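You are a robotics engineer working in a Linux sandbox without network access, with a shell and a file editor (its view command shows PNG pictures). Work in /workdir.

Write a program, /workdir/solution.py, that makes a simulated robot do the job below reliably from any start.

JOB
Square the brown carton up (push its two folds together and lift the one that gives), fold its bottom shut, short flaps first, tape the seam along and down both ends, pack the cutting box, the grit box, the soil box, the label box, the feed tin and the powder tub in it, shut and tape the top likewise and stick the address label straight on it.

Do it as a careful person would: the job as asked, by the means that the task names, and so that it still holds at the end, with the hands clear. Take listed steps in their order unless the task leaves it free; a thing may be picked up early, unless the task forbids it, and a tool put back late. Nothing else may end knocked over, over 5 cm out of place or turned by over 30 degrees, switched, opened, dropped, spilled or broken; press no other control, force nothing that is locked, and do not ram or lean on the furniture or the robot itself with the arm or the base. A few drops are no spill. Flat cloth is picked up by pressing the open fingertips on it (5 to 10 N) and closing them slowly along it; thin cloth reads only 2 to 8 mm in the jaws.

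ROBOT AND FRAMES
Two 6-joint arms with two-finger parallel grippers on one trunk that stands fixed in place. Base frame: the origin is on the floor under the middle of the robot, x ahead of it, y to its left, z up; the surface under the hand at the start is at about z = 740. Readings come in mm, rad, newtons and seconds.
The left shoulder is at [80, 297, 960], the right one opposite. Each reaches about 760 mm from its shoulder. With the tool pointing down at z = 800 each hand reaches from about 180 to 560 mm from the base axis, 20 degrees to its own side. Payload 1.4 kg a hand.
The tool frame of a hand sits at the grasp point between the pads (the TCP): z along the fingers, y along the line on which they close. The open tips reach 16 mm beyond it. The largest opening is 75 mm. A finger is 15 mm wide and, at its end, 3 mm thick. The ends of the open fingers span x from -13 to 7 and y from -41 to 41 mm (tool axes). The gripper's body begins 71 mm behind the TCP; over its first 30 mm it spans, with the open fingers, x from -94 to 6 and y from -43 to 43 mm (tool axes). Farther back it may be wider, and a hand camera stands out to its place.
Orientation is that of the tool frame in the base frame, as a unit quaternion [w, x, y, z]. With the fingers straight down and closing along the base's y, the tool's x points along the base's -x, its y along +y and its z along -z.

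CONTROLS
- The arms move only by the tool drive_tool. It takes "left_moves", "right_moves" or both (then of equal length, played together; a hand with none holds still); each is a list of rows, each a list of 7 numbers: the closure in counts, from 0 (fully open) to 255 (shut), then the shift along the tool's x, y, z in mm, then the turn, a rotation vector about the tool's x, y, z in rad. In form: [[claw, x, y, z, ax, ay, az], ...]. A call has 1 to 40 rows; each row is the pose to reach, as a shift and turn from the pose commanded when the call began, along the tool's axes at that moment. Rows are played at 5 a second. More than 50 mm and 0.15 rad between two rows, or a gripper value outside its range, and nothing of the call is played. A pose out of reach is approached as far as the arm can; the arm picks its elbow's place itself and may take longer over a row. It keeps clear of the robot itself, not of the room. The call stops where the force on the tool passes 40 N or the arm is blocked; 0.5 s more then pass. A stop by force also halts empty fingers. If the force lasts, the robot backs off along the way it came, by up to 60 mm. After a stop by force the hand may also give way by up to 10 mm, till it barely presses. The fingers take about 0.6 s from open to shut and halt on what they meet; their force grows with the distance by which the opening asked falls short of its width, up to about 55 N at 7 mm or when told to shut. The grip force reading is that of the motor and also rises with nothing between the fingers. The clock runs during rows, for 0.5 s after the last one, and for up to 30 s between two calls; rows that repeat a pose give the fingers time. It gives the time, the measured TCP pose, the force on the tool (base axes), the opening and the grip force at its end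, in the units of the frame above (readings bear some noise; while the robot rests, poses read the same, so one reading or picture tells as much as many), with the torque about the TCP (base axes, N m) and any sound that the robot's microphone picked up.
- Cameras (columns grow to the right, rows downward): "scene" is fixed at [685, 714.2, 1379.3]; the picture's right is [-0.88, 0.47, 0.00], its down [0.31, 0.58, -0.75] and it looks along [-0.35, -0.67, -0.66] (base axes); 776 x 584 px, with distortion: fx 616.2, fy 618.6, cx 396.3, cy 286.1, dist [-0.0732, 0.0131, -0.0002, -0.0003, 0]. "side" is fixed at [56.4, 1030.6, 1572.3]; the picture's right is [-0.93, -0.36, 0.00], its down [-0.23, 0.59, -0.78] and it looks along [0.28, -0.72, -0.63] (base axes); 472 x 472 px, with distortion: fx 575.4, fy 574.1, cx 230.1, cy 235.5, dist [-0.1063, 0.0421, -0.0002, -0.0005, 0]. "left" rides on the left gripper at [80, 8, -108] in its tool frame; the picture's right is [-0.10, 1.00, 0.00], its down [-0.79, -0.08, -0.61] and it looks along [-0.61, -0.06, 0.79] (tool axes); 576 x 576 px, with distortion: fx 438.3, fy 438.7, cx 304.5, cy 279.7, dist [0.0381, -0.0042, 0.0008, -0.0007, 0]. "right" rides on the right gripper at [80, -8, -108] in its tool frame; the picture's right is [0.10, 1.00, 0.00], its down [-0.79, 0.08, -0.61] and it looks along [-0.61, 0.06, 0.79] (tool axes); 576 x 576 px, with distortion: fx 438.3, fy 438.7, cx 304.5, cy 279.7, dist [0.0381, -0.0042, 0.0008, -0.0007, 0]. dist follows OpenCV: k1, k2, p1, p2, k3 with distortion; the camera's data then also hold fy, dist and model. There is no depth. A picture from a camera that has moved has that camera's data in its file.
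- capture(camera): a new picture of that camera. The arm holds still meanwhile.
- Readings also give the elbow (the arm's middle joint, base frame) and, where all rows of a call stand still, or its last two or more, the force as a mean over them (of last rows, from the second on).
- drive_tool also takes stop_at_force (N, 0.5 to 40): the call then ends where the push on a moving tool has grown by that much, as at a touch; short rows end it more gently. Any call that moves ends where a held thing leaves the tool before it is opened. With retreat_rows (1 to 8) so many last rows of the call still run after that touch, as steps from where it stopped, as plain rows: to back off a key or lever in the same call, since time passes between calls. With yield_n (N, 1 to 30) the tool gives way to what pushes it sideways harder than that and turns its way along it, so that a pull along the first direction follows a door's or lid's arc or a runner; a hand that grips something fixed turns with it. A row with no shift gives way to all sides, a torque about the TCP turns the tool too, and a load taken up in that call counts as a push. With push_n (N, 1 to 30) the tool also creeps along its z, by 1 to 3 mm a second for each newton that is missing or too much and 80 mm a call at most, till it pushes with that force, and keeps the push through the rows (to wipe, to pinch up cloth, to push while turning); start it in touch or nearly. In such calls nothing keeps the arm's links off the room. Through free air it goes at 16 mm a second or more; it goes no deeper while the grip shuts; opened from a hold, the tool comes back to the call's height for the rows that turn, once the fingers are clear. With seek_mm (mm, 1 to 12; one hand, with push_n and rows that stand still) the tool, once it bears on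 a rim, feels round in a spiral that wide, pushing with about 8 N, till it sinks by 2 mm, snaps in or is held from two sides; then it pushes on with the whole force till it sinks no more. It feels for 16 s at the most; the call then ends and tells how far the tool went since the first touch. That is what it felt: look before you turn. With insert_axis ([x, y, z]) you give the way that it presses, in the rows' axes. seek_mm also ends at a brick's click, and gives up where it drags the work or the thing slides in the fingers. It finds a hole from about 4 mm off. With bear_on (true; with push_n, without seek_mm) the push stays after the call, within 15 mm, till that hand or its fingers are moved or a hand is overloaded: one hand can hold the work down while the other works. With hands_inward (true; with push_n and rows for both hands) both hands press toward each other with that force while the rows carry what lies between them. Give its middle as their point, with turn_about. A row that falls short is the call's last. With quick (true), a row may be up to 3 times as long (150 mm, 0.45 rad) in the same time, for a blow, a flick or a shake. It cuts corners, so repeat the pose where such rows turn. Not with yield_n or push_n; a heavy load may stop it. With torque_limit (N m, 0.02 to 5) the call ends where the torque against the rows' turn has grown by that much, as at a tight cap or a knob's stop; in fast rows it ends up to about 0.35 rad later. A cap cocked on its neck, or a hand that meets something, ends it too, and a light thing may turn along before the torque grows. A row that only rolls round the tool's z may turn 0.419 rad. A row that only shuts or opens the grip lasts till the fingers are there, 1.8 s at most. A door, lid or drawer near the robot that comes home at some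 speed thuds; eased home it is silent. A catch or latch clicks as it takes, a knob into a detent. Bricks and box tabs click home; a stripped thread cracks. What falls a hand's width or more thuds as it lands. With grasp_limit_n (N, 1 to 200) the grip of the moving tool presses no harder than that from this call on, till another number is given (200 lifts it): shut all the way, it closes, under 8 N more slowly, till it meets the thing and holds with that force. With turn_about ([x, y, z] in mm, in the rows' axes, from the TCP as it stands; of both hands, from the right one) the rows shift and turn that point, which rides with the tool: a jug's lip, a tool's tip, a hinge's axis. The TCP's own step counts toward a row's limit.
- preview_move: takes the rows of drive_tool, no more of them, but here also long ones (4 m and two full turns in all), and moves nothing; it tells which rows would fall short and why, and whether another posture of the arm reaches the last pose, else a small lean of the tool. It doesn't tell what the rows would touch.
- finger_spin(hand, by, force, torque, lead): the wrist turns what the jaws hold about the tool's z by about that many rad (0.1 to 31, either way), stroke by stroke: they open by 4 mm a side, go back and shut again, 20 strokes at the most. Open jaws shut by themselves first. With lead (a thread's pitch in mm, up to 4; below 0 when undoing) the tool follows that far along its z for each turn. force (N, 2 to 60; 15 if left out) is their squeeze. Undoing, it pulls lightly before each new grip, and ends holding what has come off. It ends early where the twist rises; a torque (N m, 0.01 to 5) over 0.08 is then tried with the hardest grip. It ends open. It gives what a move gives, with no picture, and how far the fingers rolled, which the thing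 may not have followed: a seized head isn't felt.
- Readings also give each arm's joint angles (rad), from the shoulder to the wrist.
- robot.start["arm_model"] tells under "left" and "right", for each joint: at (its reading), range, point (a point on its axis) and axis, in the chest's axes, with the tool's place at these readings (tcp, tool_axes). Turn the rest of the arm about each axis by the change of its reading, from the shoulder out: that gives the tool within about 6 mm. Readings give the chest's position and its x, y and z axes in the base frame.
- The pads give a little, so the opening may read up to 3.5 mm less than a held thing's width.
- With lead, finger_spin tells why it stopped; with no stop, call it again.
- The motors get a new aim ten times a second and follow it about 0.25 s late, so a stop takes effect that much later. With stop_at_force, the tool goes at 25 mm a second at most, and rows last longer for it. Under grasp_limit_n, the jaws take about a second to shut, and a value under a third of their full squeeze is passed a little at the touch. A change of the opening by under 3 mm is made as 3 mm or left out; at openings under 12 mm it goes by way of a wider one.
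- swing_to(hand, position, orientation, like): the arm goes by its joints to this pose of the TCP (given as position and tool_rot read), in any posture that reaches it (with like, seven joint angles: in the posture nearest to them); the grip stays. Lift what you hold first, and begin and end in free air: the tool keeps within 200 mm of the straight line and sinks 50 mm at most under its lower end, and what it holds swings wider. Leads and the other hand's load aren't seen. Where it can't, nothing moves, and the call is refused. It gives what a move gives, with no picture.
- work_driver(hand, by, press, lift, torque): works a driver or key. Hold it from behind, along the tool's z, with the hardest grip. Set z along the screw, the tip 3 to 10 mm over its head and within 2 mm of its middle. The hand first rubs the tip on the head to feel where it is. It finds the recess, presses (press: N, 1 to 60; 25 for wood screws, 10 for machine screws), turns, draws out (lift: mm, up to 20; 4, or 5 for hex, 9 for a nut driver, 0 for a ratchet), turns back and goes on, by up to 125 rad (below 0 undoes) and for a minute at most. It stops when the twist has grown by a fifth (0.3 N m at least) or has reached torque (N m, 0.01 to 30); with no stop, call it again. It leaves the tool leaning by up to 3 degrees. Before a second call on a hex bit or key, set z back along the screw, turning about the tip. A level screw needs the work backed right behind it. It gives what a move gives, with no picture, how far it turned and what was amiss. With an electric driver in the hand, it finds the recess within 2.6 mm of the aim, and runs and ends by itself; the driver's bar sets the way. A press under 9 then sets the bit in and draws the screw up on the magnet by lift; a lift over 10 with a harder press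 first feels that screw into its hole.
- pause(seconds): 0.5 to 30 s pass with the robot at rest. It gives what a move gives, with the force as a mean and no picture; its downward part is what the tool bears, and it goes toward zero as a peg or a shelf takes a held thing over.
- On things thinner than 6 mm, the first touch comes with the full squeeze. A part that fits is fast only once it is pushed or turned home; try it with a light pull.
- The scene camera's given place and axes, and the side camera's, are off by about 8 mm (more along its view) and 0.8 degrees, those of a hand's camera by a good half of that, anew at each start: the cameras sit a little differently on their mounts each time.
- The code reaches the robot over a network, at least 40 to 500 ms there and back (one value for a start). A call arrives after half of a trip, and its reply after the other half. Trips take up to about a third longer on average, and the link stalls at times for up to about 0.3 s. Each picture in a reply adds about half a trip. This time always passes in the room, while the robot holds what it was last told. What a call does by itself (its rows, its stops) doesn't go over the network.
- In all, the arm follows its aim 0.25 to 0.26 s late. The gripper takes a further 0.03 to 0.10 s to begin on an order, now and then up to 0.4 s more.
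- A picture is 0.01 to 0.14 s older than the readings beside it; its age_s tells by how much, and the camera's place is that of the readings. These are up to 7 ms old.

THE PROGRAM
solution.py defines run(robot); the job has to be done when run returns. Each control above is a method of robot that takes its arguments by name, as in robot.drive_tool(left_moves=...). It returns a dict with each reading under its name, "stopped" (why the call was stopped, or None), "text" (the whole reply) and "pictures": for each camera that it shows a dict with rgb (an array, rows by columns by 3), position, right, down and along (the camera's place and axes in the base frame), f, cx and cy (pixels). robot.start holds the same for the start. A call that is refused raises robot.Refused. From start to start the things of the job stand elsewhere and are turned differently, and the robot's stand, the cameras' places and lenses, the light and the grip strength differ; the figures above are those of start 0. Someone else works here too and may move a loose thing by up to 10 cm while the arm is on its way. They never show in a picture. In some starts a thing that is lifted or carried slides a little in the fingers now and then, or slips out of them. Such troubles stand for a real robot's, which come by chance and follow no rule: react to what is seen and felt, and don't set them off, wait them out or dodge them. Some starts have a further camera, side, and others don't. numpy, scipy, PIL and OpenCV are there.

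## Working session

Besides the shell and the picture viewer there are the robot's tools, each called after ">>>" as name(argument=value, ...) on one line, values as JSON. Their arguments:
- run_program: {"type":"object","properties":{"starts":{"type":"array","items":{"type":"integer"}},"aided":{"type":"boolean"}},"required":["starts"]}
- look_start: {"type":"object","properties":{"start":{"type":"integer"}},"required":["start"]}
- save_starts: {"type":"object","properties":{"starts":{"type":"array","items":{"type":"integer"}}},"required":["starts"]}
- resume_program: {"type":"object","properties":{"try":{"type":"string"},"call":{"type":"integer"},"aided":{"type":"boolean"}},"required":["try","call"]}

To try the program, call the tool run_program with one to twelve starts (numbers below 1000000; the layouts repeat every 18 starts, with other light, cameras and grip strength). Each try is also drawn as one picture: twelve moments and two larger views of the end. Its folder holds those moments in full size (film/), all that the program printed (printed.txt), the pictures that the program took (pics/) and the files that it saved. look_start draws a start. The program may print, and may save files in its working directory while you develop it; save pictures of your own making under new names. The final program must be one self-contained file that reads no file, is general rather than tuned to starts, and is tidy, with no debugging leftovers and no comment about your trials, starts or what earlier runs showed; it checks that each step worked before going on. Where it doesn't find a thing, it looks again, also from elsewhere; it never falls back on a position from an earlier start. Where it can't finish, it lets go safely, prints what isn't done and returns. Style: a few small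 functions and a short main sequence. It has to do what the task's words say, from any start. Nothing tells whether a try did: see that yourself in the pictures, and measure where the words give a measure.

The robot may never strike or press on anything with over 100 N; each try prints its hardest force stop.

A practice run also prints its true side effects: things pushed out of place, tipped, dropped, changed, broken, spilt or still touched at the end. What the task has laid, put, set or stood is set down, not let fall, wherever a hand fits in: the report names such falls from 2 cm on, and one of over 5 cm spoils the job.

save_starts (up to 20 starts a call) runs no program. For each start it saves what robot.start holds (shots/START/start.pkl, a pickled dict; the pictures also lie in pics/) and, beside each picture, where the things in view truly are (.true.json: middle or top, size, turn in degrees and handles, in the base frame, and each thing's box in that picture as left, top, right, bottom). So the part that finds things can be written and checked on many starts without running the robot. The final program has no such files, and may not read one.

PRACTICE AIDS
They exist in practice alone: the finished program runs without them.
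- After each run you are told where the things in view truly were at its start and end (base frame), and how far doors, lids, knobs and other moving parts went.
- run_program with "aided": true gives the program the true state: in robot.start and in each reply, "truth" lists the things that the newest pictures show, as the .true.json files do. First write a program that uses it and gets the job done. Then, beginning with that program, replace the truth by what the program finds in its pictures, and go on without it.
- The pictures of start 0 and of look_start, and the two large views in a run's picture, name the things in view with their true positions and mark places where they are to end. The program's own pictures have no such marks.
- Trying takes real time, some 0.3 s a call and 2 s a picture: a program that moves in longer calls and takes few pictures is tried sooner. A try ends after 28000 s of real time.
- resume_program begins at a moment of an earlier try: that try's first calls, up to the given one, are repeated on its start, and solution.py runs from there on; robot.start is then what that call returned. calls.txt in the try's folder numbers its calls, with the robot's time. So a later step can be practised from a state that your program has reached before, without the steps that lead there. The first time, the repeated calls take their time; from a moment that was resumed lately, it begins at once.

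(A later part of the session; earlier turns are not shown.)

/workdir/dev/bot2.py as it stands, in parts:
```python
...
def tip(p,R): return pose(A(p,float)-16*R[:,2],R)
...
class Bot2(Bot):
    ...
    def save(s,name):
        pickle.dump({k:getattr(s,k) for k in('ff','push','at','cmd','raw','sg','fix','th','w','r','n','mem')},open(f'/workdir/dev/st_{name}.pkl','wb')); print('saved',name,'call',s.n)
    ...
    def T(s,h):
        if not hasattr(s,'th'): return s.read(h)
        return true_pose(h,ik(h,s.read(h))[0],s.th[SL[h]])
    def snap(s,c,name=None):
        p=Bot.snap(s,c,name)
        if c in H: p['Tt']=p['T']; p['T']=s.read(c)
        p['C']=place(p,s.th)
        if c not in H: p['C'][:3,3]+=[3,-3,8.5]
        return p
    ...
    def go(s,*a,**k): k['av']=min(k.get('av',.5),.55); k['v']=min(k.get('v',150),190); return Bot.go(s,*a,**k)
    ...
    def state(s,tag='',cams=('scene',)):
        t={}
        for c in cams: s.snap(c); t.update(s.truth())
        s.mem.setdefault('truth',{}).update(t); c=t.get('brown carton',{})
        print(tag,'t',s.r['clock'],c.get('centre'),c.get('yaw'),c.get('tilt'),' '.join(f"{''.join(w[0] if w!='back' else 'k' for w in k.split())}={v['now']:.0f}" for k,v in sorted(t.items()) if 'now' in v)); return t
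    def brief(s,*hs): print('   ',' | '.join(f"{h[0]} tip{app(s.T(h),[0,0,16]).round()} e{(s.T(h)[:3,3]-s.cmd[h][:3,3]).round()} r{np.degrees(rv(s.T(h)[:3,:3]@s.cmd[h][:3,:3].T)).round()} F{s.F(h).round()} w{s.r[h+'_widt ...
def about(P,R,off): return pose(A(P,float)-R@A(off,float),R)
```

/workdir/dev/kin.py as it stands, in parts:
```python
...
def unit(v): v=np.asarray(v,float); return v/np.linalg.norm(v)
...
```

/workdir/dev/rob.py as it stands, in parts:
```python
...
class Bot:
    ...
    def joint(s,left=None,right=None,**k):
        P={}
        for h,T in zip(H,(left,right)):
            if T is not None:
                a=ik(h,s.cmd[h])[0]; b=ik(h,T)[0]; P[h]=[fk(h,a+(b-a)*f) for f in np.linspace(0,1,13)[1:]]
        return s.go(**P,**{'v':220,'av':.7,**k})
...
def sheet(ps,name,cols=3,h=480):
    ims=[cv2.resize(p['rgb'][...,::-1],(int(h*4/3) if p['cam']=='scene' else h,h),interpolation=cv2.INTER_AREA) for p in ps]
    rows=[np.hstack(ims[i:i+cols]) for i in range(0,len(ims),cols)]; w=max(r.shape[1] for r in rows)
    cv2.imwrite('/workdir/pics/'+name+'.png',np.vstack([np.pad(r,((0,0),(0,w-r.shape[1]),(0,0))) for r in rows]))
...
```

```bash
cd /workdir/dev; cat > exp.py <<'E'
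from bot2 import *
def run(robot):
    b=Bot2(robot); o=[6,0,16]
    RL=Rz(90)@DOWN; RR=Rz(-90)@DOWN
    b.joint(left=tip([429,158,830],RL),right=tip([428,-290,830],RR),wl=0,wr=0); 
    b.go(left=tip([429,156,740],RL),right=tip([428,-284,742],RR),v=80)
    b.push={'left':A([0,0,-2.])}; b.go(left=tip([429,147,739],RL),right=tip([428,-275,742],RR),v=30)
    b.push={'left':A([0,-6,-2.]),'right':A([0,6,0.])}; b.ramp=5; b.go(left=b.cmd['left'],right=b.cmd['right'],hold=5)
    b.go(left=about([380,140,739],RL,o),right=about([389,-266,742],RR,o),v=40); b.state('moved'); b.brief()
    for z,al,a in [(742,0,0),(752,0,0),(762,0,0),(762,0,1),(762,0,2),(762,0,3),(762,0,4),(762,0,5),(762,0,6),(762,2,6),(762,2,4),(762,2,2),(762,-2,2),(762,-2,4),(762,-2,6)]:
        d=unit((app(b.T('left'),o)-app(b.T('right'),o))*[1.5,1,1])
        b.push={'left':-18*d+[0,0,-2],'right':18*d}; b.ramp=6
        b.go(left=about([388,138,740],Rx(-al)@RL,o),right=about([389,-265,z],Rx(a)@RR,o),hold=5); t=b.state(f'lean {z} {al} {a}'); b.brief()
        if t['left wall']['now']>6 or abs(b.F('left')[1])<6: break
    b.save('a'); b.snap('left'); b.snap('right')
    sheet([b.log[i] for i in (-3,-2,-1)],'a',3,480)
E
```

```text
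(no output)
```

>>> run_program(starts=[0], aided=true)

```text
start 0: the program ran to its end; ended at 40 s after 38 calls; force stops 0; side effects: pk carton right is still touched; pk carton left is still touched; picture: runs/010_start0/film.png
truly, at the start (base frame, mm): brown carton middle [429.0, 21.0, 742.0], turned -90.0 degrees; cutting box middle [272.0, 385.0, 760.0], turned 95.0 degrees; brown carton inside top [384.0, 21.0, 828.0], turned -90.0 degrees; grit box middle [316.0, 240.0, 759.0], turned 174.0 degrees; soil box middle [412.0, 363.0, 760.0], turned -18.0 degrees; label box middle [443.0, 209.0, 752.0], turned 26.0 degrees; feed tin middle [526.0, 367.0, 759.0], turned 14.0 degrees; powder tub middle [561.0, 184.0, 760.0], turned 93.0 degrees; address label middle [611.0, -191.0, 815.0], turned -98.0 degrees; brown carton front bottom flap middle [335.0, 22.0, 742.0], turned to 0.0 degrees (shut 90.0, open 0.0); brown carton left bottom flap middle [339.0, 57.0, 749.0], turned to 0.0 degrees (shut 90.0, open 0.0); brown carton back bottom flap middle [334.0, -148.0, 752.0], turned to 0.0 degrees (shut 90.0, open 0.0); brown carton left wall middle [429.0, 56.0, 749.0], turned to 2.0 degrees (shut 90.0, open 0.0); brown carton back wall middle [428.0, -149.0, 752.0], turned to 178.0 degrees (shut 90.0, open 0.0); brown carton left top flap middle [519.0, 56.0, 749.0], turned to 0.0 degrees (shut 90.0, open 0.0); brown carton front top flap middle [523.0, 21.0, 742.0], turned to 0.0 degrees (shut 90.0, open 0.0)
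truly, at the end (base frame, mm): brown carton middle [396.0, 27.0, 747.0], turned -91.0 degrees; cutting box middle [272.0, 385.0, 760.0], turned 95.0 degrees; grit box middle [316.0, 240.0, 759.0], turned 174.0 degrees; soil box middle [412.0, 363.0, 760.0], turned -18.0 degrees; label box middle [425.0, 208.0, 752.0], turned 17.0 degrees; feed tin middle [526.0, 367.0, 759.0], turned 14.0 degrees; powder tub middle [561.0, 184.0, 760.0], turned 93.0 degrees; address label middle [611.0, -191.0, 815.0], turned -98.0 degrees; brown carton left wall middle [397.0, 62.0, 752.0], turned to 2.1 degrees (shut 90.0, open 0.0); brown carton left top flap middle [487.0, 61.0, 752.0], turned to 0.0 degrees (shut 90.0, open 0.0); brown carton back wall middle [393.0, -142.0, 765.0], turned to 177.9 degrees (shut 90.0, open 0.0); brown carton left bottom flap middle [307.0, 64.0, 753.0], turned to 0.0 degrees (shut 90.0, open 0.0); brown carton back bottom flap middle [299.0, -141.0, 765.0], turned to 0.0 degrees (shut 90.0, open 0.0); brown carton front top flap middle [490.0, 25.0, 747.0], turned to 0.1 degrees (shut 90.0, open 0.0); brown carton front bottom flap middle [302.0, 28.0, 747.0], turned to 0.0 degrees (shut 90.0, open 0.0); brown carton back top flap middle [487.0, -144.0, 764.0], turned to 0.0 degrees (shut 90.0, open 0.0)
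truly, parts that move: brown carton front bottom flap turns from 90 (shut) to 0 (open) degrees: 0 at the start, 0 to 0 on the way, 0 at the end; brown carton left bottom flap turns from 90 (shut) to 0 (open) degrees: 0 at the start, 0 to 0 on the way, 0 at the end; brown carton back bottom flap turns from 90 (shut) to 0 (open) degrees: 0 at the start, 0 to 0 on the way, 0 at the end; brown carton left wall turns from 90 (shut) to 0 (open) degrees: 2 at the start, 2 to 2.1 on the way, 2.1 at the end; brown carton back wall turns from 90 (shut) to 0 (open) degrees: 178 at the start, 177.9 to 178 on the way, 177.9 at the end; brown carton left top flap turns from 90 (shut) to 0 (open) degrees: 0 at the start, 0 to 0 on the way, 0 at the end; brown carton front top flap turns from 90 (shut) to 0 (open) degrees: 0 at the start, 0 to 0.1 on the way, 0.1 at the end; brown carton back top flap turns from 90 (shut) to 0 (open) degrees: 0 at the start, 0 to 0 on the way, 0 at the end
```

```bash
cd /workdir/dev; cut -c1-170 log.txt; rm log.txt
```

```text
moved t 10.5 [398.0, 28.0, 742.0] -91.0 0 kbf=0 kw=178 fbf=0 ftf=0 lbf=0 ltf=0 lw=2
    l tip[399. 148. 742.] e[18.  2.  3.] r[ 0. -4.  1.] F[5. 7. 1.] w0 | r tip[ 391. -269.  741.] e[ 2.  3. -1.] r[ 1. -1.  0.] F[ 3. -6.  1.] w0
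lean 742 0 0 t 12.4 [397.0, 28.0, 742.0] -91.0 0 kbf=0 kw=178 fbf=0 ftf=0 lbf=0 ltf=0 lw=2
    l tip[399. 145. 743.] e[10.  0.  3.] r[ 0. -2.  1.] F[-2. 19.  2.] w0 | r tip[ 389. -266.  742.] e[ 0.  5. -0.] r[ 2. -1.  0.] F[ -0. -18.  -2.] w0
lean 752 0 0 t 14.4 [395.0, 28.0, 744.0] -92.0 1 kbf=0 kw=178 fbf=0 ftf=0 lbf=0 ltf=0 lw=2
    l tip[399. 145. 743.] e[10.  1.  3.] r[ 0. -2.  1.] F[ 1. 19.  4.] w0 | r tip[ 382. -266.  750.] e[-7.  5. -2.] r[ 1.  1. -0.] F[ -0. -18.  -2.] w0
lean 762 0 0 t 16.3 [397.0, 28.0, 748.0] -91.0 3 kbf=0 kw=178 fbf=0 ftf=0 lbf=0 ltf=0 lw=2
    l tip[399. 145. 743.] e[10.  1.  3.] r[ 0. -2.  1.] F[ 2. 20.  4.] w0 | r tip[ 391. -266.  763.] e[2. 5. 1.] r[ 1. -0.  0.] F[ -1. -18.  -1.] w0
lean 762 0 1 t 18.4 [397.0, 28.0, 748.0] -91.0 3 kbf=0 kw=178 fbf=0 ftf=0 lbf=0 ltf=0 lw=2
    l tip[399. 145. 743.] e[10.  1.  3.] r[ 0. -2.  1.] F[-0. 19.  2.] w0 | r tip[ 390. -266.  764.] e[1. 5. 2.] r[ 1. -0.  1.] F[  1. -16.  -0.] w0
lean 762 0 2 t 20.3 [397.0, 28.0, 748.0] -91.0 3 kbf=0 kw=178 fbf=0 ftf=0 lbf=0 ltf=0 lw=2
    l tip[399. 145. 743.] e[10.  0.  3.] r[ 0. -2.  1.] F[ 0. 18.  4.] w0 | r tip[ 390. -266.  764.] e[1. 5. 2.] r[ 0. -0.  1.] F[ -0. -15.   1.] w0
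lean 762 0 3 t 22.3 [396.0, 28.0, 748.0] -91.0 3 kbf=0 kw=178 fbf=0 ftf=0 lbf=0 ltf=0 lw=2
    l tip[399. 144. 743.] e[10.  0.  3.] r[ 0. -2.  1.] F[ 0. 18.  3.] w0 | r tip[ 388. -266.  763.] e[-1.  5.  1.] r[0. 0. 1.] F[ -2. -15.   1.] w0
lean 762 0 4 t 24.3 [396.0, 28.0, 748.0] -91.0 3 kbf=0 kw=178 fbf=0 ftf=0 lbf=0 ltf=0 lw=2
    l tip[399. 144. 743.] e[10.  0.  3.] r[ 0. -2.  1.] F[-1. 18.  3.] w0 | r tip[ 389. -266.  763.] e[-0.  5.  1.] r[1. 0. 1.] F[ -2. -15.   1.] w0
lean 762 0 5 t 26.2 [396.0, 27.0, 748.0] -91.0 3 kbf=0 kw=178 fbf=0 ftf=0 lbf=0 ltf=0 lw=2
    l tip[399. 144. 743.] e[10.  0.  3.] r[ 0. -2.  1.] F[-1. 19.  3.] w0 | r tip[ 388. -266.  761.] e[-1.  5. -0.] r[1. 0. 1.] F[ -1. -15.   1.] w0
lean 762 0 6 t 28.1 [396.0, 27.0, 747.0] -91.0 3 kbf=0 kw=178 fbf=0 ftf=0 lbf=0 ltf=0 lw=2
    l tip[399. 144. 743.] e[10.  0.  3.] r[ 0. -2.  1.] F[-1. 18.  3.] w0 | r tip[ 388. -266.  760.] e[-1.  5. -1.] r[0. 0. 1.] F[ -2. -14.   0.] w0
lean 762 2 6 t 30.1 [396.0, 27.0, 747.0] -91.0 3 kbf=0 kw=178 fbf=0 ftf=0 lbf=0 ltf=0 lw=2
    l tip[399. 144. 743.] e[10.  0.  3.] r[ 1. -2.  0.] F[ 3. 15.  5.] w0 | r tip[ 388. -266.  761.] e[-1.  5. -1.] r[0. 0. 1.] F[ -3. -14.   1.] w0
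lean 762 2 4 t 32.1 [397.0, 27.0, 747.0] -91.0 3 kbf=0 kw=178 fbf=0 ftf=0 lbf=0 ltf=0 lw=2
    l tip[399. 144. 743.] e[10.  0.  3.] r[ 1. -2.  0.] F[ 3. 16.  5.] w0 | r tip[ 389. -266.  760.] e[ 0.  4. -2.] r[1. 0. 1.] F[ -1. -18.  -1.] w0
lean 762 2 2 t 34.0 [398.0, 27.0, 748.0] -90.0 3 kbf=0 kw=178 fbf=0 ftf=0 lbf=0 ltf=0 lw=2
    l tip[399. 144. 743.] e[10.  0.  3.] r[ 1. -2.  0.] F[ 2. 16.  6.] w0 | r tip[ 394. -266.  763.] e[4. 4. 1.] r[ 2. -1.  0.] F[  1. -19.  -0.] w0
lean 762 -2 2 t 36.0 [398.0, 27.0, 748.0] -90.0 3 kbf=0 kw=178 fbf=0 ftf=0 lbf=0 ltf=0 lw=2
    l tip[399. 144. 743.] e[10. -0.  3.] r[-1. -1.  1.] F[-3. 20.  2.] w0 | r tip[ 393. -267.  763.] e[3. 4. 1.] r[ 1. -1.  0.] F[  1. -18.  -0.] w0
lean 762 -2 4 t 37.9 [397.0, 27.0, 748.0] -91.0 3 kbf=0 kw=178 fbf=0 ftf=0 lbf=0 ltf=0 lw=2
    l tip[399. 144. 743.] e[10. -0.  3.] r[-1. -1.  1.] F[ 1. 19.  2.] w0 | r tip[ 390. -267.  764.] e[1. 4. 2.] r[ 1. -0.  1.] F[ -2. -15.   2.] w0
lean 762 -2 6 t 39.9 [396.0, 27.0, 747.0] -91.0 3 kbf=0 kw=178 fbf=0 ftf=0 lbf=0 ltf=0 lw=2
    l tip[398. 144. 743.] e[10. -0.  3.] r[-1. -1.  1.] F[ 2. 20.  3.] w0 | r tip[ 387. -267.  760.] e[-1.  4. -2.] r[-0.  0.  1.] F[ -1. -16.   1.] w0
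saved a call 36
```

```bash
cd /workdir; ls; ls dev; cat solution.py; cat dev/kin.py dev/rob.py dev/bot2.py
```

```text
dev
pics
runs
shots
solution.py
start0
tab.py
__pycache__
ba.py
bot2.py
cal0.pkl
cal0.pkl.ba
calib.py
exp.py
fit1.py
fit2.py
gauge.py
kin.py
rob.py
shape.pkl
st_a.pkl
th0.npy
truecam.py
import sys; sys.path.insert(0,'/workdir/dev')
def run(robot):
    import contextlib, traceback
    with open('/workdir/dev/log.txt','a',buffering=1) as f, contextlib.redirect_stdout(f):
        try:
            import exp; exp.run(robot)
        except Exception: traceback.print_exc(file=f)
import numpy as np
from scipy.spatial.transform import Rotation as Ro
A=np.array
def unit(v): v=np.asarray(v,float); return v/np.linalg.norm(v)
def rot(v): return Ro.from_rotvec(np.asarray(v,float)).as_matrix()
def rv(R): return Ro.from_matrix(R).as_rotvec()
def pose(p,R=np.eye(3)):
    T=np.eye(4); T[:3,:3]=R; T[:3,3]=p; return T
def inv(T): return pose(-T[:3,:3].T@T[:3,3],T[:3,:3].T)
def app(T,P): return np.asarray(P,float)@T[:3,:3].T+T[:3,3]
def rx(a): c,s=np.cos(a),np.sin(a); return A([[1,0,0],[0,c,-s],[0,s,c]])
def ry(a): c,s=np.cos(a),np.sin(a); return A([[c,0,s],[0,1,0],[-s,0,c]])
def rz(a): c,s=np.cos(a),np.sin(a); return A([[c,-s,0],[s,c,0],[0,0,1]])
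def Rx(d): return rx(np.radians(d))
def Ry(d): return ry(np.radians(d))
def Rz(d): return rz(np.radians(d))
def aim(z,x):
    z=unit(z); x=unit(np.asarray(x,float)-z*np.dot(x,z)); return np.column_stack([x,np.cross(z,x),z])
DOWN=aim([0,0,-1],[-1,0,0]); FWD=aim([1,0,0],[0,0,-1])
def quat2R(q): return Ro.from_quat([q[1],q[2],q[3],q[0]]).as_matrix()
def R2quat(R): q=Ro.from_matrix(R).as_quat(); return [float(q[3]),float(q[0]),float(q[1]),float(q[2])]
SIDE={'left':1,'right':-1}
LO=A([-2.5,-1.536,.035,-1.536,-1.536,-2.059]); HI=A([2.5,2.059,3.054,1.536,1.536,2.059])
def canon(h,q):
    s=SIDE[h]; return A([-s*q[0],q[1],q[3],q[4],s*(q[5]-np.pi/2),-s*q[6]])
def uncanon(h,q):
    s=SIDE[h]; return [float(v) for v in (-s*q[0],q[1],0,q[2],q[3],s*q[4]+np.pi/2,-s*q[5])]
def links(h,q):
    T1=pose([60,300*SIDE[h],960],rz(q[0])); T2=T1@pose([20,0,0],ry(q[1])); T3=T2@pose([0,0,264],ry(q[2]-np.pi/2))
    T4=T3@pose([245,0,60],ry(q[3])); T5=T4@pose([74,0,0],rz(q[4])); T6=T5@pose([0,0,0],rx(q[5]))
    return [T1,T2,T3,T4,T5,T6,T6@pose([166.3,0,-44],FWD)]
def fk(h,q): return links(h,q)[-1]
def ik(h,T):
    """joint angles, least margin to a limit in rad (<0: out of reach)"""
    W=app(T,[-44,0,-166.3])-[60,300*SIDE[h],960]; psi=np.arctan2(W[1],W[0])
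    R=rz(-psi)@T[:3,:3]@FWD.T
    phi=np.arcsin(np.clip(R[1,0],-1,1)); th=np.arctan2(-R[2,0],R[0,0]); rho=np.arctan2(-R[1,2],R[1,1])
    r=np.hypot(W[0],W[1])-20-74*np.cos(th); z=W[2]+74*np.sin(th); d=np.hypot(r,z); a,b=264,np.hypot(245,60)
    c=(d*d-a*a-b*b)/(2*a*b); e=np.arccos(np.clip(c,-1,1))
    q2=np.arctan2(r,z)-np.arctan2(b*np.sin(e),a+b*np.cos(e)); q4=e+np.arctan2(60,245)
    q=A([psi,q2,q4,(th-q2-q4+np.pi/2+np.pi)%(2*np.pi)-np.pi,phi,rho])
    return q,min((q-LO).min(),(HI-q).min(),(a+b-d)/100)
from kin import *
import pickle, cv2, os
np.set_printoptions(precision=1,suppress=True,linewidth=170)
H=('left','right')
def between(T0,T1,f): return pose(T0[:3,3]+f*(T1[:3,3]-T0[:3,3]),T0[:3,:3]@rot(f*rv(T0[:3,:3].T@T1[:3,:3])))
def gap(T0,T1): return np.linalg.norm(T1[:3,3]-T0[:3,3]),np.linalg.norm(rv(T0[:3,:3].T@T1[:3,:3]))
def counts(w): return float(np.clip(255*(1-w/75.),0,255))
class Bot:
    def __init__(s,robot,state=None):
        s.robot=robot; s.r={}; s.take(robot.start); s.n=0; s.log=[]; s.mem={}
        if state: s.__dict__.update(pickle.load(open(state,'rb')))
        else:
            s.cmd={h:s.T(h) for h in H}; s.w={h:75. for h in H}
    def save(s,name):
        pickle.dump({k:getattr(s,k) for k in('cmd','w','r','n','mem')},open(f'/workdir/dev/st_{name}.pkl','wb')); print('saved',name,'call',s.n)
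    def call(s,f,**k):
        s.n+=1; r=getattr(s.robot,f)(**k); s.take(r); return r
    def take(s,r): s.r.update({k:v for k,v in r.items() if k!='pictures'})
    def T(s,h): return pose(s.r[h+'_position'],quat2R(s.r[h+'_tool_rot']))
    def q(s,h): return canon(h,s.r[h+'_joint angles'])
    def F(s,h): return A(s.r[h+'_ft_force'])
    def truth(s): return {t['name'].replace('brown carton ',''):t for t in s.r.get('truth',[])}
    def snap(s,c,name=None):
        p=s.call('capture',camera=c)['pictures'][c]
        if c in H: p['q']=s.q(c); p['T']=s.T(c); p['F']=s.F(c); p['cmd']=s.cmd[c]; p['w']=s.r[c+'_width']
        p['cam']=c; s.log.append(p)
        if name: cv2.imwrite(name+'.png',p['rgb'][...,::-1])
        return p
    def play(s,rows,**k):
        """rows: {hand:[(T,width)]}"""
        n=max(map(len,rows.values()))
        for i in range(0,n,40):
            part={h:[v[min(j,len(v)-1)] for j in range(i,min(n,i+40))] for h,v in rows.items()}; mv={}
            for h,v in part.items():
                I=inv(s.cmd[h]); mv[h+'_moves']=[[counts(w),*map(float,(I@T)[:3,3]),*map(float,rv((I@T)[:3,:3]))] for T,w in v]
            r=s.call('drive_tool',**mv,**k)
            for h,v in part.items(): s.cmd[h],s.w[h]=v[-1]
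            if r['stopped']:
                print('STOP',r['stopped'])
                for h in part: s.cmd[h]=s.T(h)
                return r['stopped']
    def go(s,left=None,right=None,v=150,av=.6,wl=None,wr=None,hold=0,**k):
        P={h:(list(p) if isinstance(p,(list,tuple)) else [p]) for h,p in zip(H,(left,right)) if p is not None}
        W={'left':wl,'right':wr}
        for h in H:
            if W[h] is not None: P.setdefault(h,[s.cmd[h]])
        m=max(map(len,P.values()))
        for h,p in P.items():
            P[h]=[s.cmd[h]]+p+[p[-1]]*(m-len(p))
            for T in p:
                q,mg=ik(h,T)
                if mg<0: print('REACH',h,T[:3,3],np.degrees(q),round(mg,2)); break
        t=np.cumsum([0]+[max(1e-6,*(max(g[0]/v,g[1]/av) for g in (gap(p[i],p[i+1]) for p in P.values()))) for i in range(m)])
        n=max(1,int(np.ceil(t[-1]*5))); u=np.interp(np.arange(1,n+1)/n*t[-1],t,np.arange(m+1)); rows={}
        for h,p in P.items():
            w=s.w[h] if W[h] is None else W[h]
            rows[h]=[(between(p[min(int(x),m-1)],p[min(int(x),m-1)+1],x-min(int(x),m-1)),w) for x in u]; rows[h]+=[rows[h][-1]]*hold
        return s.play(rows,**k)
    def swing(s,h,T):
        q,mg=ik(h,T)
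        if mg<0: print('REACH',h,T[:3,3],np.degrees(q),round(mg,2))
        r=s.call('swing_to',hand=h,position=[float(x) for x in T[:3,3]],orientation=R2quat(T[:3,:3]),like=uncanon(h,q))
        s.cmd[h]=T.copy()
        if r['stopped']: print('STOP swing',r['stopped']); s.cmd[h]=s.T(h)
    def joint(s,left=None,right=None,**k):
        P={}
        for h,T in zip(H,(left,right)):
            if T is not None:
                a=ik(h,s.cmd[h])[0]; b=ik(h,T)[0]; P[h]=[fk(h,a+(b-a)*f) for f in np.linspace(0,1,13)[1:]]
        return s.go(**P,**{'v':220,'av':.7,**k})
    def show(s,h,tag=''):
        T=s.T(h); c=s.cmd[h]
        print(tag,h[0],'p',T[:3,3],'err',T[:3,3]-c[:3,3],'rerr',np.degrees(rv(T[:3,:3]@c[:3,:3].T)),'F',s.F(h),'w',s.r[h+'_width'],s.r[h+'_grasp_force'])
def cam_pose(p): return pose(p['position'],np.column_stack([p['right'],p['down'],p['along']]))
def Kmat(p): return A([[p['f'],0,p['cx']],[0,p.get('fy',p['f']),p['cy']],[0,0,1]])
def sheet(ps,name,cols=3,h=480):
    ims=[cv2.resize(p['rgb'][...,::-1],(int(h*4/3) if p['cam']=='scene' else h,h),interpolation=cv2.INTER_AREA) for p in ps]
    rows=[np.hstack(ims[i:i+cols]) for i in range(0,len(ims),cols)]; w=max(r.shape[1] for r in rows)
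    cv2.imwrite('/workdir/pics/'+name+'.png',np.vstack([np.pad(r,((0,0),(0,w-r.shape[1]),(0,0))) for r in rows]))
MOUNT={h:pose([80,8*SIDE[h],-107.5],aim([-.609,-.06*SIDE[h],.791],[-.098*SIDE[h],.995,0])) for h in H}
def look_from(h,eye,target,up=None):
    """tool pose that puts the camera at eye with target in the upper middle of the picture"""
    best=None
    for a in range(0,360,10):
        d=unit(A(target,float)-eye); R=aim(d,[0.01,.02,1])@Rz(a)@Rx(-10); T=pose(eye,R)@inv(MOUNT[h]); q,m=ik(h,T)
        low=min(app(T,P)[2] for P in ([0,40,16],[0,-40,16],[-94,0,-71],[-44,0,-200]))
        sc=min(m,.3)-.05*abs(q[5])-max(0,830-low)/100
        if best is None or sc>best[0]: best=(sc,T,m)
    return best[1]
from calib import *
DB=np.radians([.28,.7,.72,.53,.55,.4])
KP=A([80,80,80,10,10,10.])
def torques(h,q,P,F):
    Ls=links(h,q); ax=[Ls[0][:3,2],Ls[1][:3,1],Ls[2][:3,1],Ls[3][:3,1],Ls[4][:3,2],Ls[5][:3,0]]
    return A([a@np.cross(P-L[:3,3],F)/1000 for a,L in zip(ax,Ls)])
def tip(p,R): return pose(A(p,float)-16*R[:,2],R)
def shift(T,*d): return pose(T[:3,3]+A(d,float),T[:3,:3])
class Bot2(Bot):
    def __init__(s,robot,state=None,th=None):
        Bot.__init__(s,robot); s.ff={h:np.zeros(3) for h in H}; s.push={}; s.ramp=40; s.at={h:A([0,0,12.]) for h in H}; np.set_printoptions(precision=1)
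        if state: s.__dict__.update(pickle.load(open(f'/workdir/dev/st_{state}.pkl','rb'))); s.take(robot.start); return
        if th is None:
            th=np.load('/workdir/dev/th0.npy'); th[6:9]+=[3,-3,8.5]; th[21:24]+=[3,-3,8.5]
        s.th=th; s.raw=dict(s.cmd); s.cmd={h:s.T(h) for h in H}; s.sg={h:np.zeros(6) for h in H}; s.fix={h:np.zeros(6) for h in H}
    def save(s,name):
        pickle.dump({k:getattr(s,k) for k in('ff','push','at','cmd','raw','sg','fix','th','w','r','n','mem')},open(f'/workdir/dev/st_{name}.pkl','wb')); print('saved',name,'call',s.n)
    def read(s,h): return Bot.T(s,h)
    def T(s,h):
        if not hasattr(s,'th'): return s.read(h)
        return true_pose(h,ik(h,s.read(h))[0],s.th[SL[h]])
    def snap(s,c,name=None):
        p=Bot.snap(s,c,name)
        if c in H: p['Tt']=p['T']; p['T']=s.read(c)
        p['C']=place(p,s.th)
        if c not in H: p['C'][:3,3]+=[3,-3,8.5]
        return p
    def toq(s,h,T):
        y=s.th[SL[h]]; q=ik(h,pose(-y[6:9])@T)[0]; return q-y[:6]-SAG*weight_torque(h,q)
    def play(s,rows,**k):
        n=max(map(len,rows.values())); rows={h:[v[min(j,len(v)-1)] for j in range(n)] for h,v in rows.items()}
        for i in range(0,n,40):
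            mv={}; end={}
            for h,v in rows.items():
                I=inv(s.raw[h]); q0=s.toq(h,s.cmd[h]); out=[]
                for T,w in v[i:i+40]:
                    q=s.toq(h,T); s.sg[h]=np.clip(s.sg[h]+(q-q0)/.008,-1,1); q0=q
                    ff=s.ff[h]+(s.push.get(h,s.ff[h])-s.ff[h])*min(1,(len(out)+1)/min(40,n-i,s.ramp)); raw=fk(h,q+DB*s.sg[h]+s.fix[h]+torques(h,q,app(T,s.at[h]),ff)/KP); D=I@raw; out.append([counts(w),*map(float,D[:3,3]),*map(float,rv(D[:3,:3]))])
                s.ff[h]=ff; mv[h+'_moves']=out; end[h]=(raw,T,w)
            r=s.call('drive_tool',**mv,**k)
            for h,e in end.items(): s.raw[h],s.cmd[h],s.w[h]=e
            extra=[l for l in r['text'].split('\n') if not l.startswith(('left_','right_','chest','clock','left joints','right joints'))]
            if extra: print('  >',extra)
            if r['stopped']:
                for h in rows: s.raw[h]=s.read(h); s.cmd[h]=s.T(h); s.sg[h]*=0; s.ff[h]=np.zeros(3); s.push.pop(h,0)
                return r['stopped']
    def go(s,*a,**k): k['av']=min(k.get('av',.5),.55); k['v']=min(k.get('v',150),190); return Bot.go(s,*a,**k)
    def lag(s,h):
        """joint torque from the force reading, and command minus reading"""
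        q=ik(h,s.read(h))[0]; Ls=links(h,q); ax=[Ls[0][:3,2],Ls[1][:3,1],Ls[2][:3,1],Ls[3][:3,1],Ls[4][:3,2],Ls[5][:3,0]]
        F=A(s.r.get(h+'_mean force',s.F(h))); M=A(s.r[h+'_ft_torque']); tau=A([a@(M+np.cross(Ls[6][:3,3]-L[:3,3],F)/1000) for a,L in zip(ax,Ls)])
        return tau,ik(h,s.raw[h])[0]-q
    def state(s,tag='',cams=('scene',)):
        t={}
        for c in cams: s.snap(c); t.update(s.truth())
        s.mem.setdefault('truth',{}).update(t); c=t.get('brown carton',{})
        print(tag,'t',s.r['clock'],c.get('centre'),c.get('yaw'),c.get('tilt'),' '.join(f"{''.join(w[0] if w!='back' else 'k' for w in k.split())}={v['now']:.0f}" for k,v in sorted(t.items()) if 'now' in v)); return t
    def brief(s,*hs): print('   ',' | '.join(f"{h[0]} tip{app(s.T(h),[0,0,16]).round()} e{(s.T(h)[:3,3]-s.cmd[h][:3,3]).round()} r{np.degrees(rv(s.T(h)[:3,:3]@s.cmd[h][:3,:3].T)).round()} F{s.F(h).round()} w{s.r[h+'_width']:.0f}" for h in hs or H))
def about(P,R,off): return pose(A(P,float)-R@A(off,float),R)
```

```bash
cd /workdir; cat dev/exp.py; ls runs; cat shots/0/pics/000_scene.true.json | head -150
```

```text
from bot2 import *
def run(robot):
    b=Bot2(robot); o=[6,0,16]
    RL=Rz(90)@DOWN; RR=Rz(-90)@DOWN
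    b.joint(left=tip([429,158,830],RL),right=tip([428,-290,830],RR),wl=0,wr=0); 
    b.go(left=tip([429,156,740],RL),right=tip([428,-284,742],RR),v=80)
    b.push={'left':A([0,0,-2.])}; b.go(left=tip([429,147,739],RL),right=tip([428,-275,742],RR),v=30)
    b.push={'left':A([0,-6,-2.]),'right':A([0,6,0.])}; b.ramp=5; b.go(left=b.cmd['left'],right=b.cmd['right'],hold=5)
    b.go(left=about([380,140,739],RL,o),right=about([389,-266,742],RR,o),v=40); b.state('moved'); b.brief()
    for z,al,a in [(742,0,0),(752,0,0),(762,0,0),(762,0,1),(762,0,2),(762,0,3),(762,0,4),(762,0,5),(762,0,6),(762,2,6),(762,2,4),(762,2,2),(762,-2,2),(762,-2,4),(762,-2,6)]:
        d=unit((app(b.T('left'),o)-app(b.T('right'),o))*[1.5,1,1])
        b.push={'left':-18*d+[0,0,-2],'right':18*d}; b.ramp=6
        b.go(left=about([388,138,740],Rx(-al)@RL,o),right=about([389,-265,z],Rx(a)@RR,o),hold=5); t=b.state(f'lean {z} {al} {a}'); b.brief()
        if t['left wall']['now']>6 or abs(b.F('left')[1])<6: break
    b.save('a'); b.snap('left'); b.snap('right')
    sheet([b.log[i] for i in (-3,-2,-1)],'a',3,480)
002_start0
003_start0
004_start0
005_start0
006_start0
007_start0
008_start0
009_start0
010_start0
{"time_s": 0.0, "things": [{"name": "brown carton", "centre": [429.0, 21.0, 742.0], "size": [240.0, 101.0, 4.0], "yaw": -90.0, "tilt": 0, "foot_top_z": [740.0, 743.0], "box": [285, 275, 392, 347]}, {"name": "cutting box", "centre": [272.0, 385.0, 760.0], "size": [105.0, 44.0, 40.0], "yaw": 95.0, "tilt": 0, "foot_top_z": [740.0, 780.0], "box": [512, 359, 598, 446]}, {"name": "brown carton inside", "top": [384.0, 21.0, 828.0], "size": [228.0, 158.0], "yaw": -90.0}, {"name": "grit box", "centre": [316.0, 240.0, 759.0], "size": [85.0, 52.0, 38.0], "yaw": 174.0, "tilt": 0, "foot_top_z": [740.0, 778.0], "box":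 [428, 314, 499, 372]}, {"name": "soil box", "centre": [412.0, 363.0, 760.0], "size": [90.0, 54.0, 40.0], "yaw": -18.0, "tilt": 0, "foot_top_z": [740.0, 780.0], "box": [412, 400, 496, 466]}, {"name": "label box", "centre": [443.0, 209.0, 752.0], "size": [90.0, 34.0, 24.0], "yaw": 26.0, "tilt": 0, "foot_top_z": [740.0, 764.0], "box": [343, 334, 401, 396]}, {"name": "feed tin", "centre": [526.0, 367.0, 759.0], "size": [51.0, 51.0, 38.0], "yaw": 14.0, "tilt": 0, "foot_top_z": [740.0, 778.0], "box": [348, 447, 393, 503]}, {"name": "powder tub", "centre": [561.0, 184.0, 760.0], "size": [43.0, 43.0, 40.0], "yaw": 93.0, "tilt": 0, "foot_top_z": [740.0, 780.0], "box": [268, 357, 303, 401]}, {"name": "address label", "centre": [611.0, -191.0, 815.0], "size": [76.0, 114.0, 0.0], "yaw": -98.0, "tilt": 0, "foot_top_z": [814.0, 816.0], "box": [137, 197, 211, 235]}, {"name": "brown carton front bottom flap", "centre": [335.0, 22.0, 742.0], "handles": [[301.0, 61.0, 742.0]], "moves": "turns", "axis": [0.01, 1.0, 0.0], "pivot": [378.0, 21.0, 742.0], "now": 0.0, "shut_open": [90.0, 0.0], "box": [345, 243, 439, 322]}, {"name": "brown carton left bottom flap", "centre": [339.0, 57.0, 749.0], "handles": [[304.0, 30.0, 750.0]], "moves": "turns", "axis": [-0.01, -1.0, 0.03], "pivot": [383.0, 57.0, 749.0], "now": 0.0, "shut_open": [90.0, 0.0], "box": [342, 243, 437, 322]}, {"name": "brown carton back bottom flap", "centre": [334.0, -148.0, 752.0], "handles": [[299.0, -187.0, 752.0]], "moves": "turns", "axis": [-0.01, -1.0, 0.0], "pivot": [378.0, -148.0, 752.0], "now": 0.0, "shut_open": [90.0, 0.0], "box": [293, 178, 389, 256]}, {"name": "brown carton left wall", "centre": [429.0, 56.0, 749.0], "moves": "turns", "axis": [-1.0, 0.01, 0.0], "pivot": [429.0, -29.0, 750.0], "now": 2.0, "shut_open":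 [90.0, 0.0], "box": [288, 257, 389, 345]}, {"name": "brown carton back wall", "centre": [428.0, -149.0, 752.0], "moves": "turns", "axis": [-1.0, 0.01, 0.0], "pivot": [428.0, -269.0, 750.0], "now": 178.0, "shut_open": [90.0, 0.0], "box": [241, 189, 345, 276]}, {"name": "brown carton left top flap", "centre": [519.0, 56.0, 749.0], "handles": [[554.0, 56.0, 749.0]], "moves": "turns", "axis": [0.01, 1.0, -0.03], "pivot": [476.0, 56.0, 749.0], "now": 0.0, "shut_open": [90.0, 0.0], "box": [238, 275, 330, 361]}, {"name": "brown carton front top flap", "centre": [523.0, 21.0, 742.0], "handles": [[558.0, 21.0, 742.0]], "moves": "turns", "axis": [-0.01, -1.0, 0.0], "pivot": [480.0, 21.0, 742.0], "now": 0.0, "shut_open": [90.0, 0.0], "box": [224, 271, 328, 364]}]}
```

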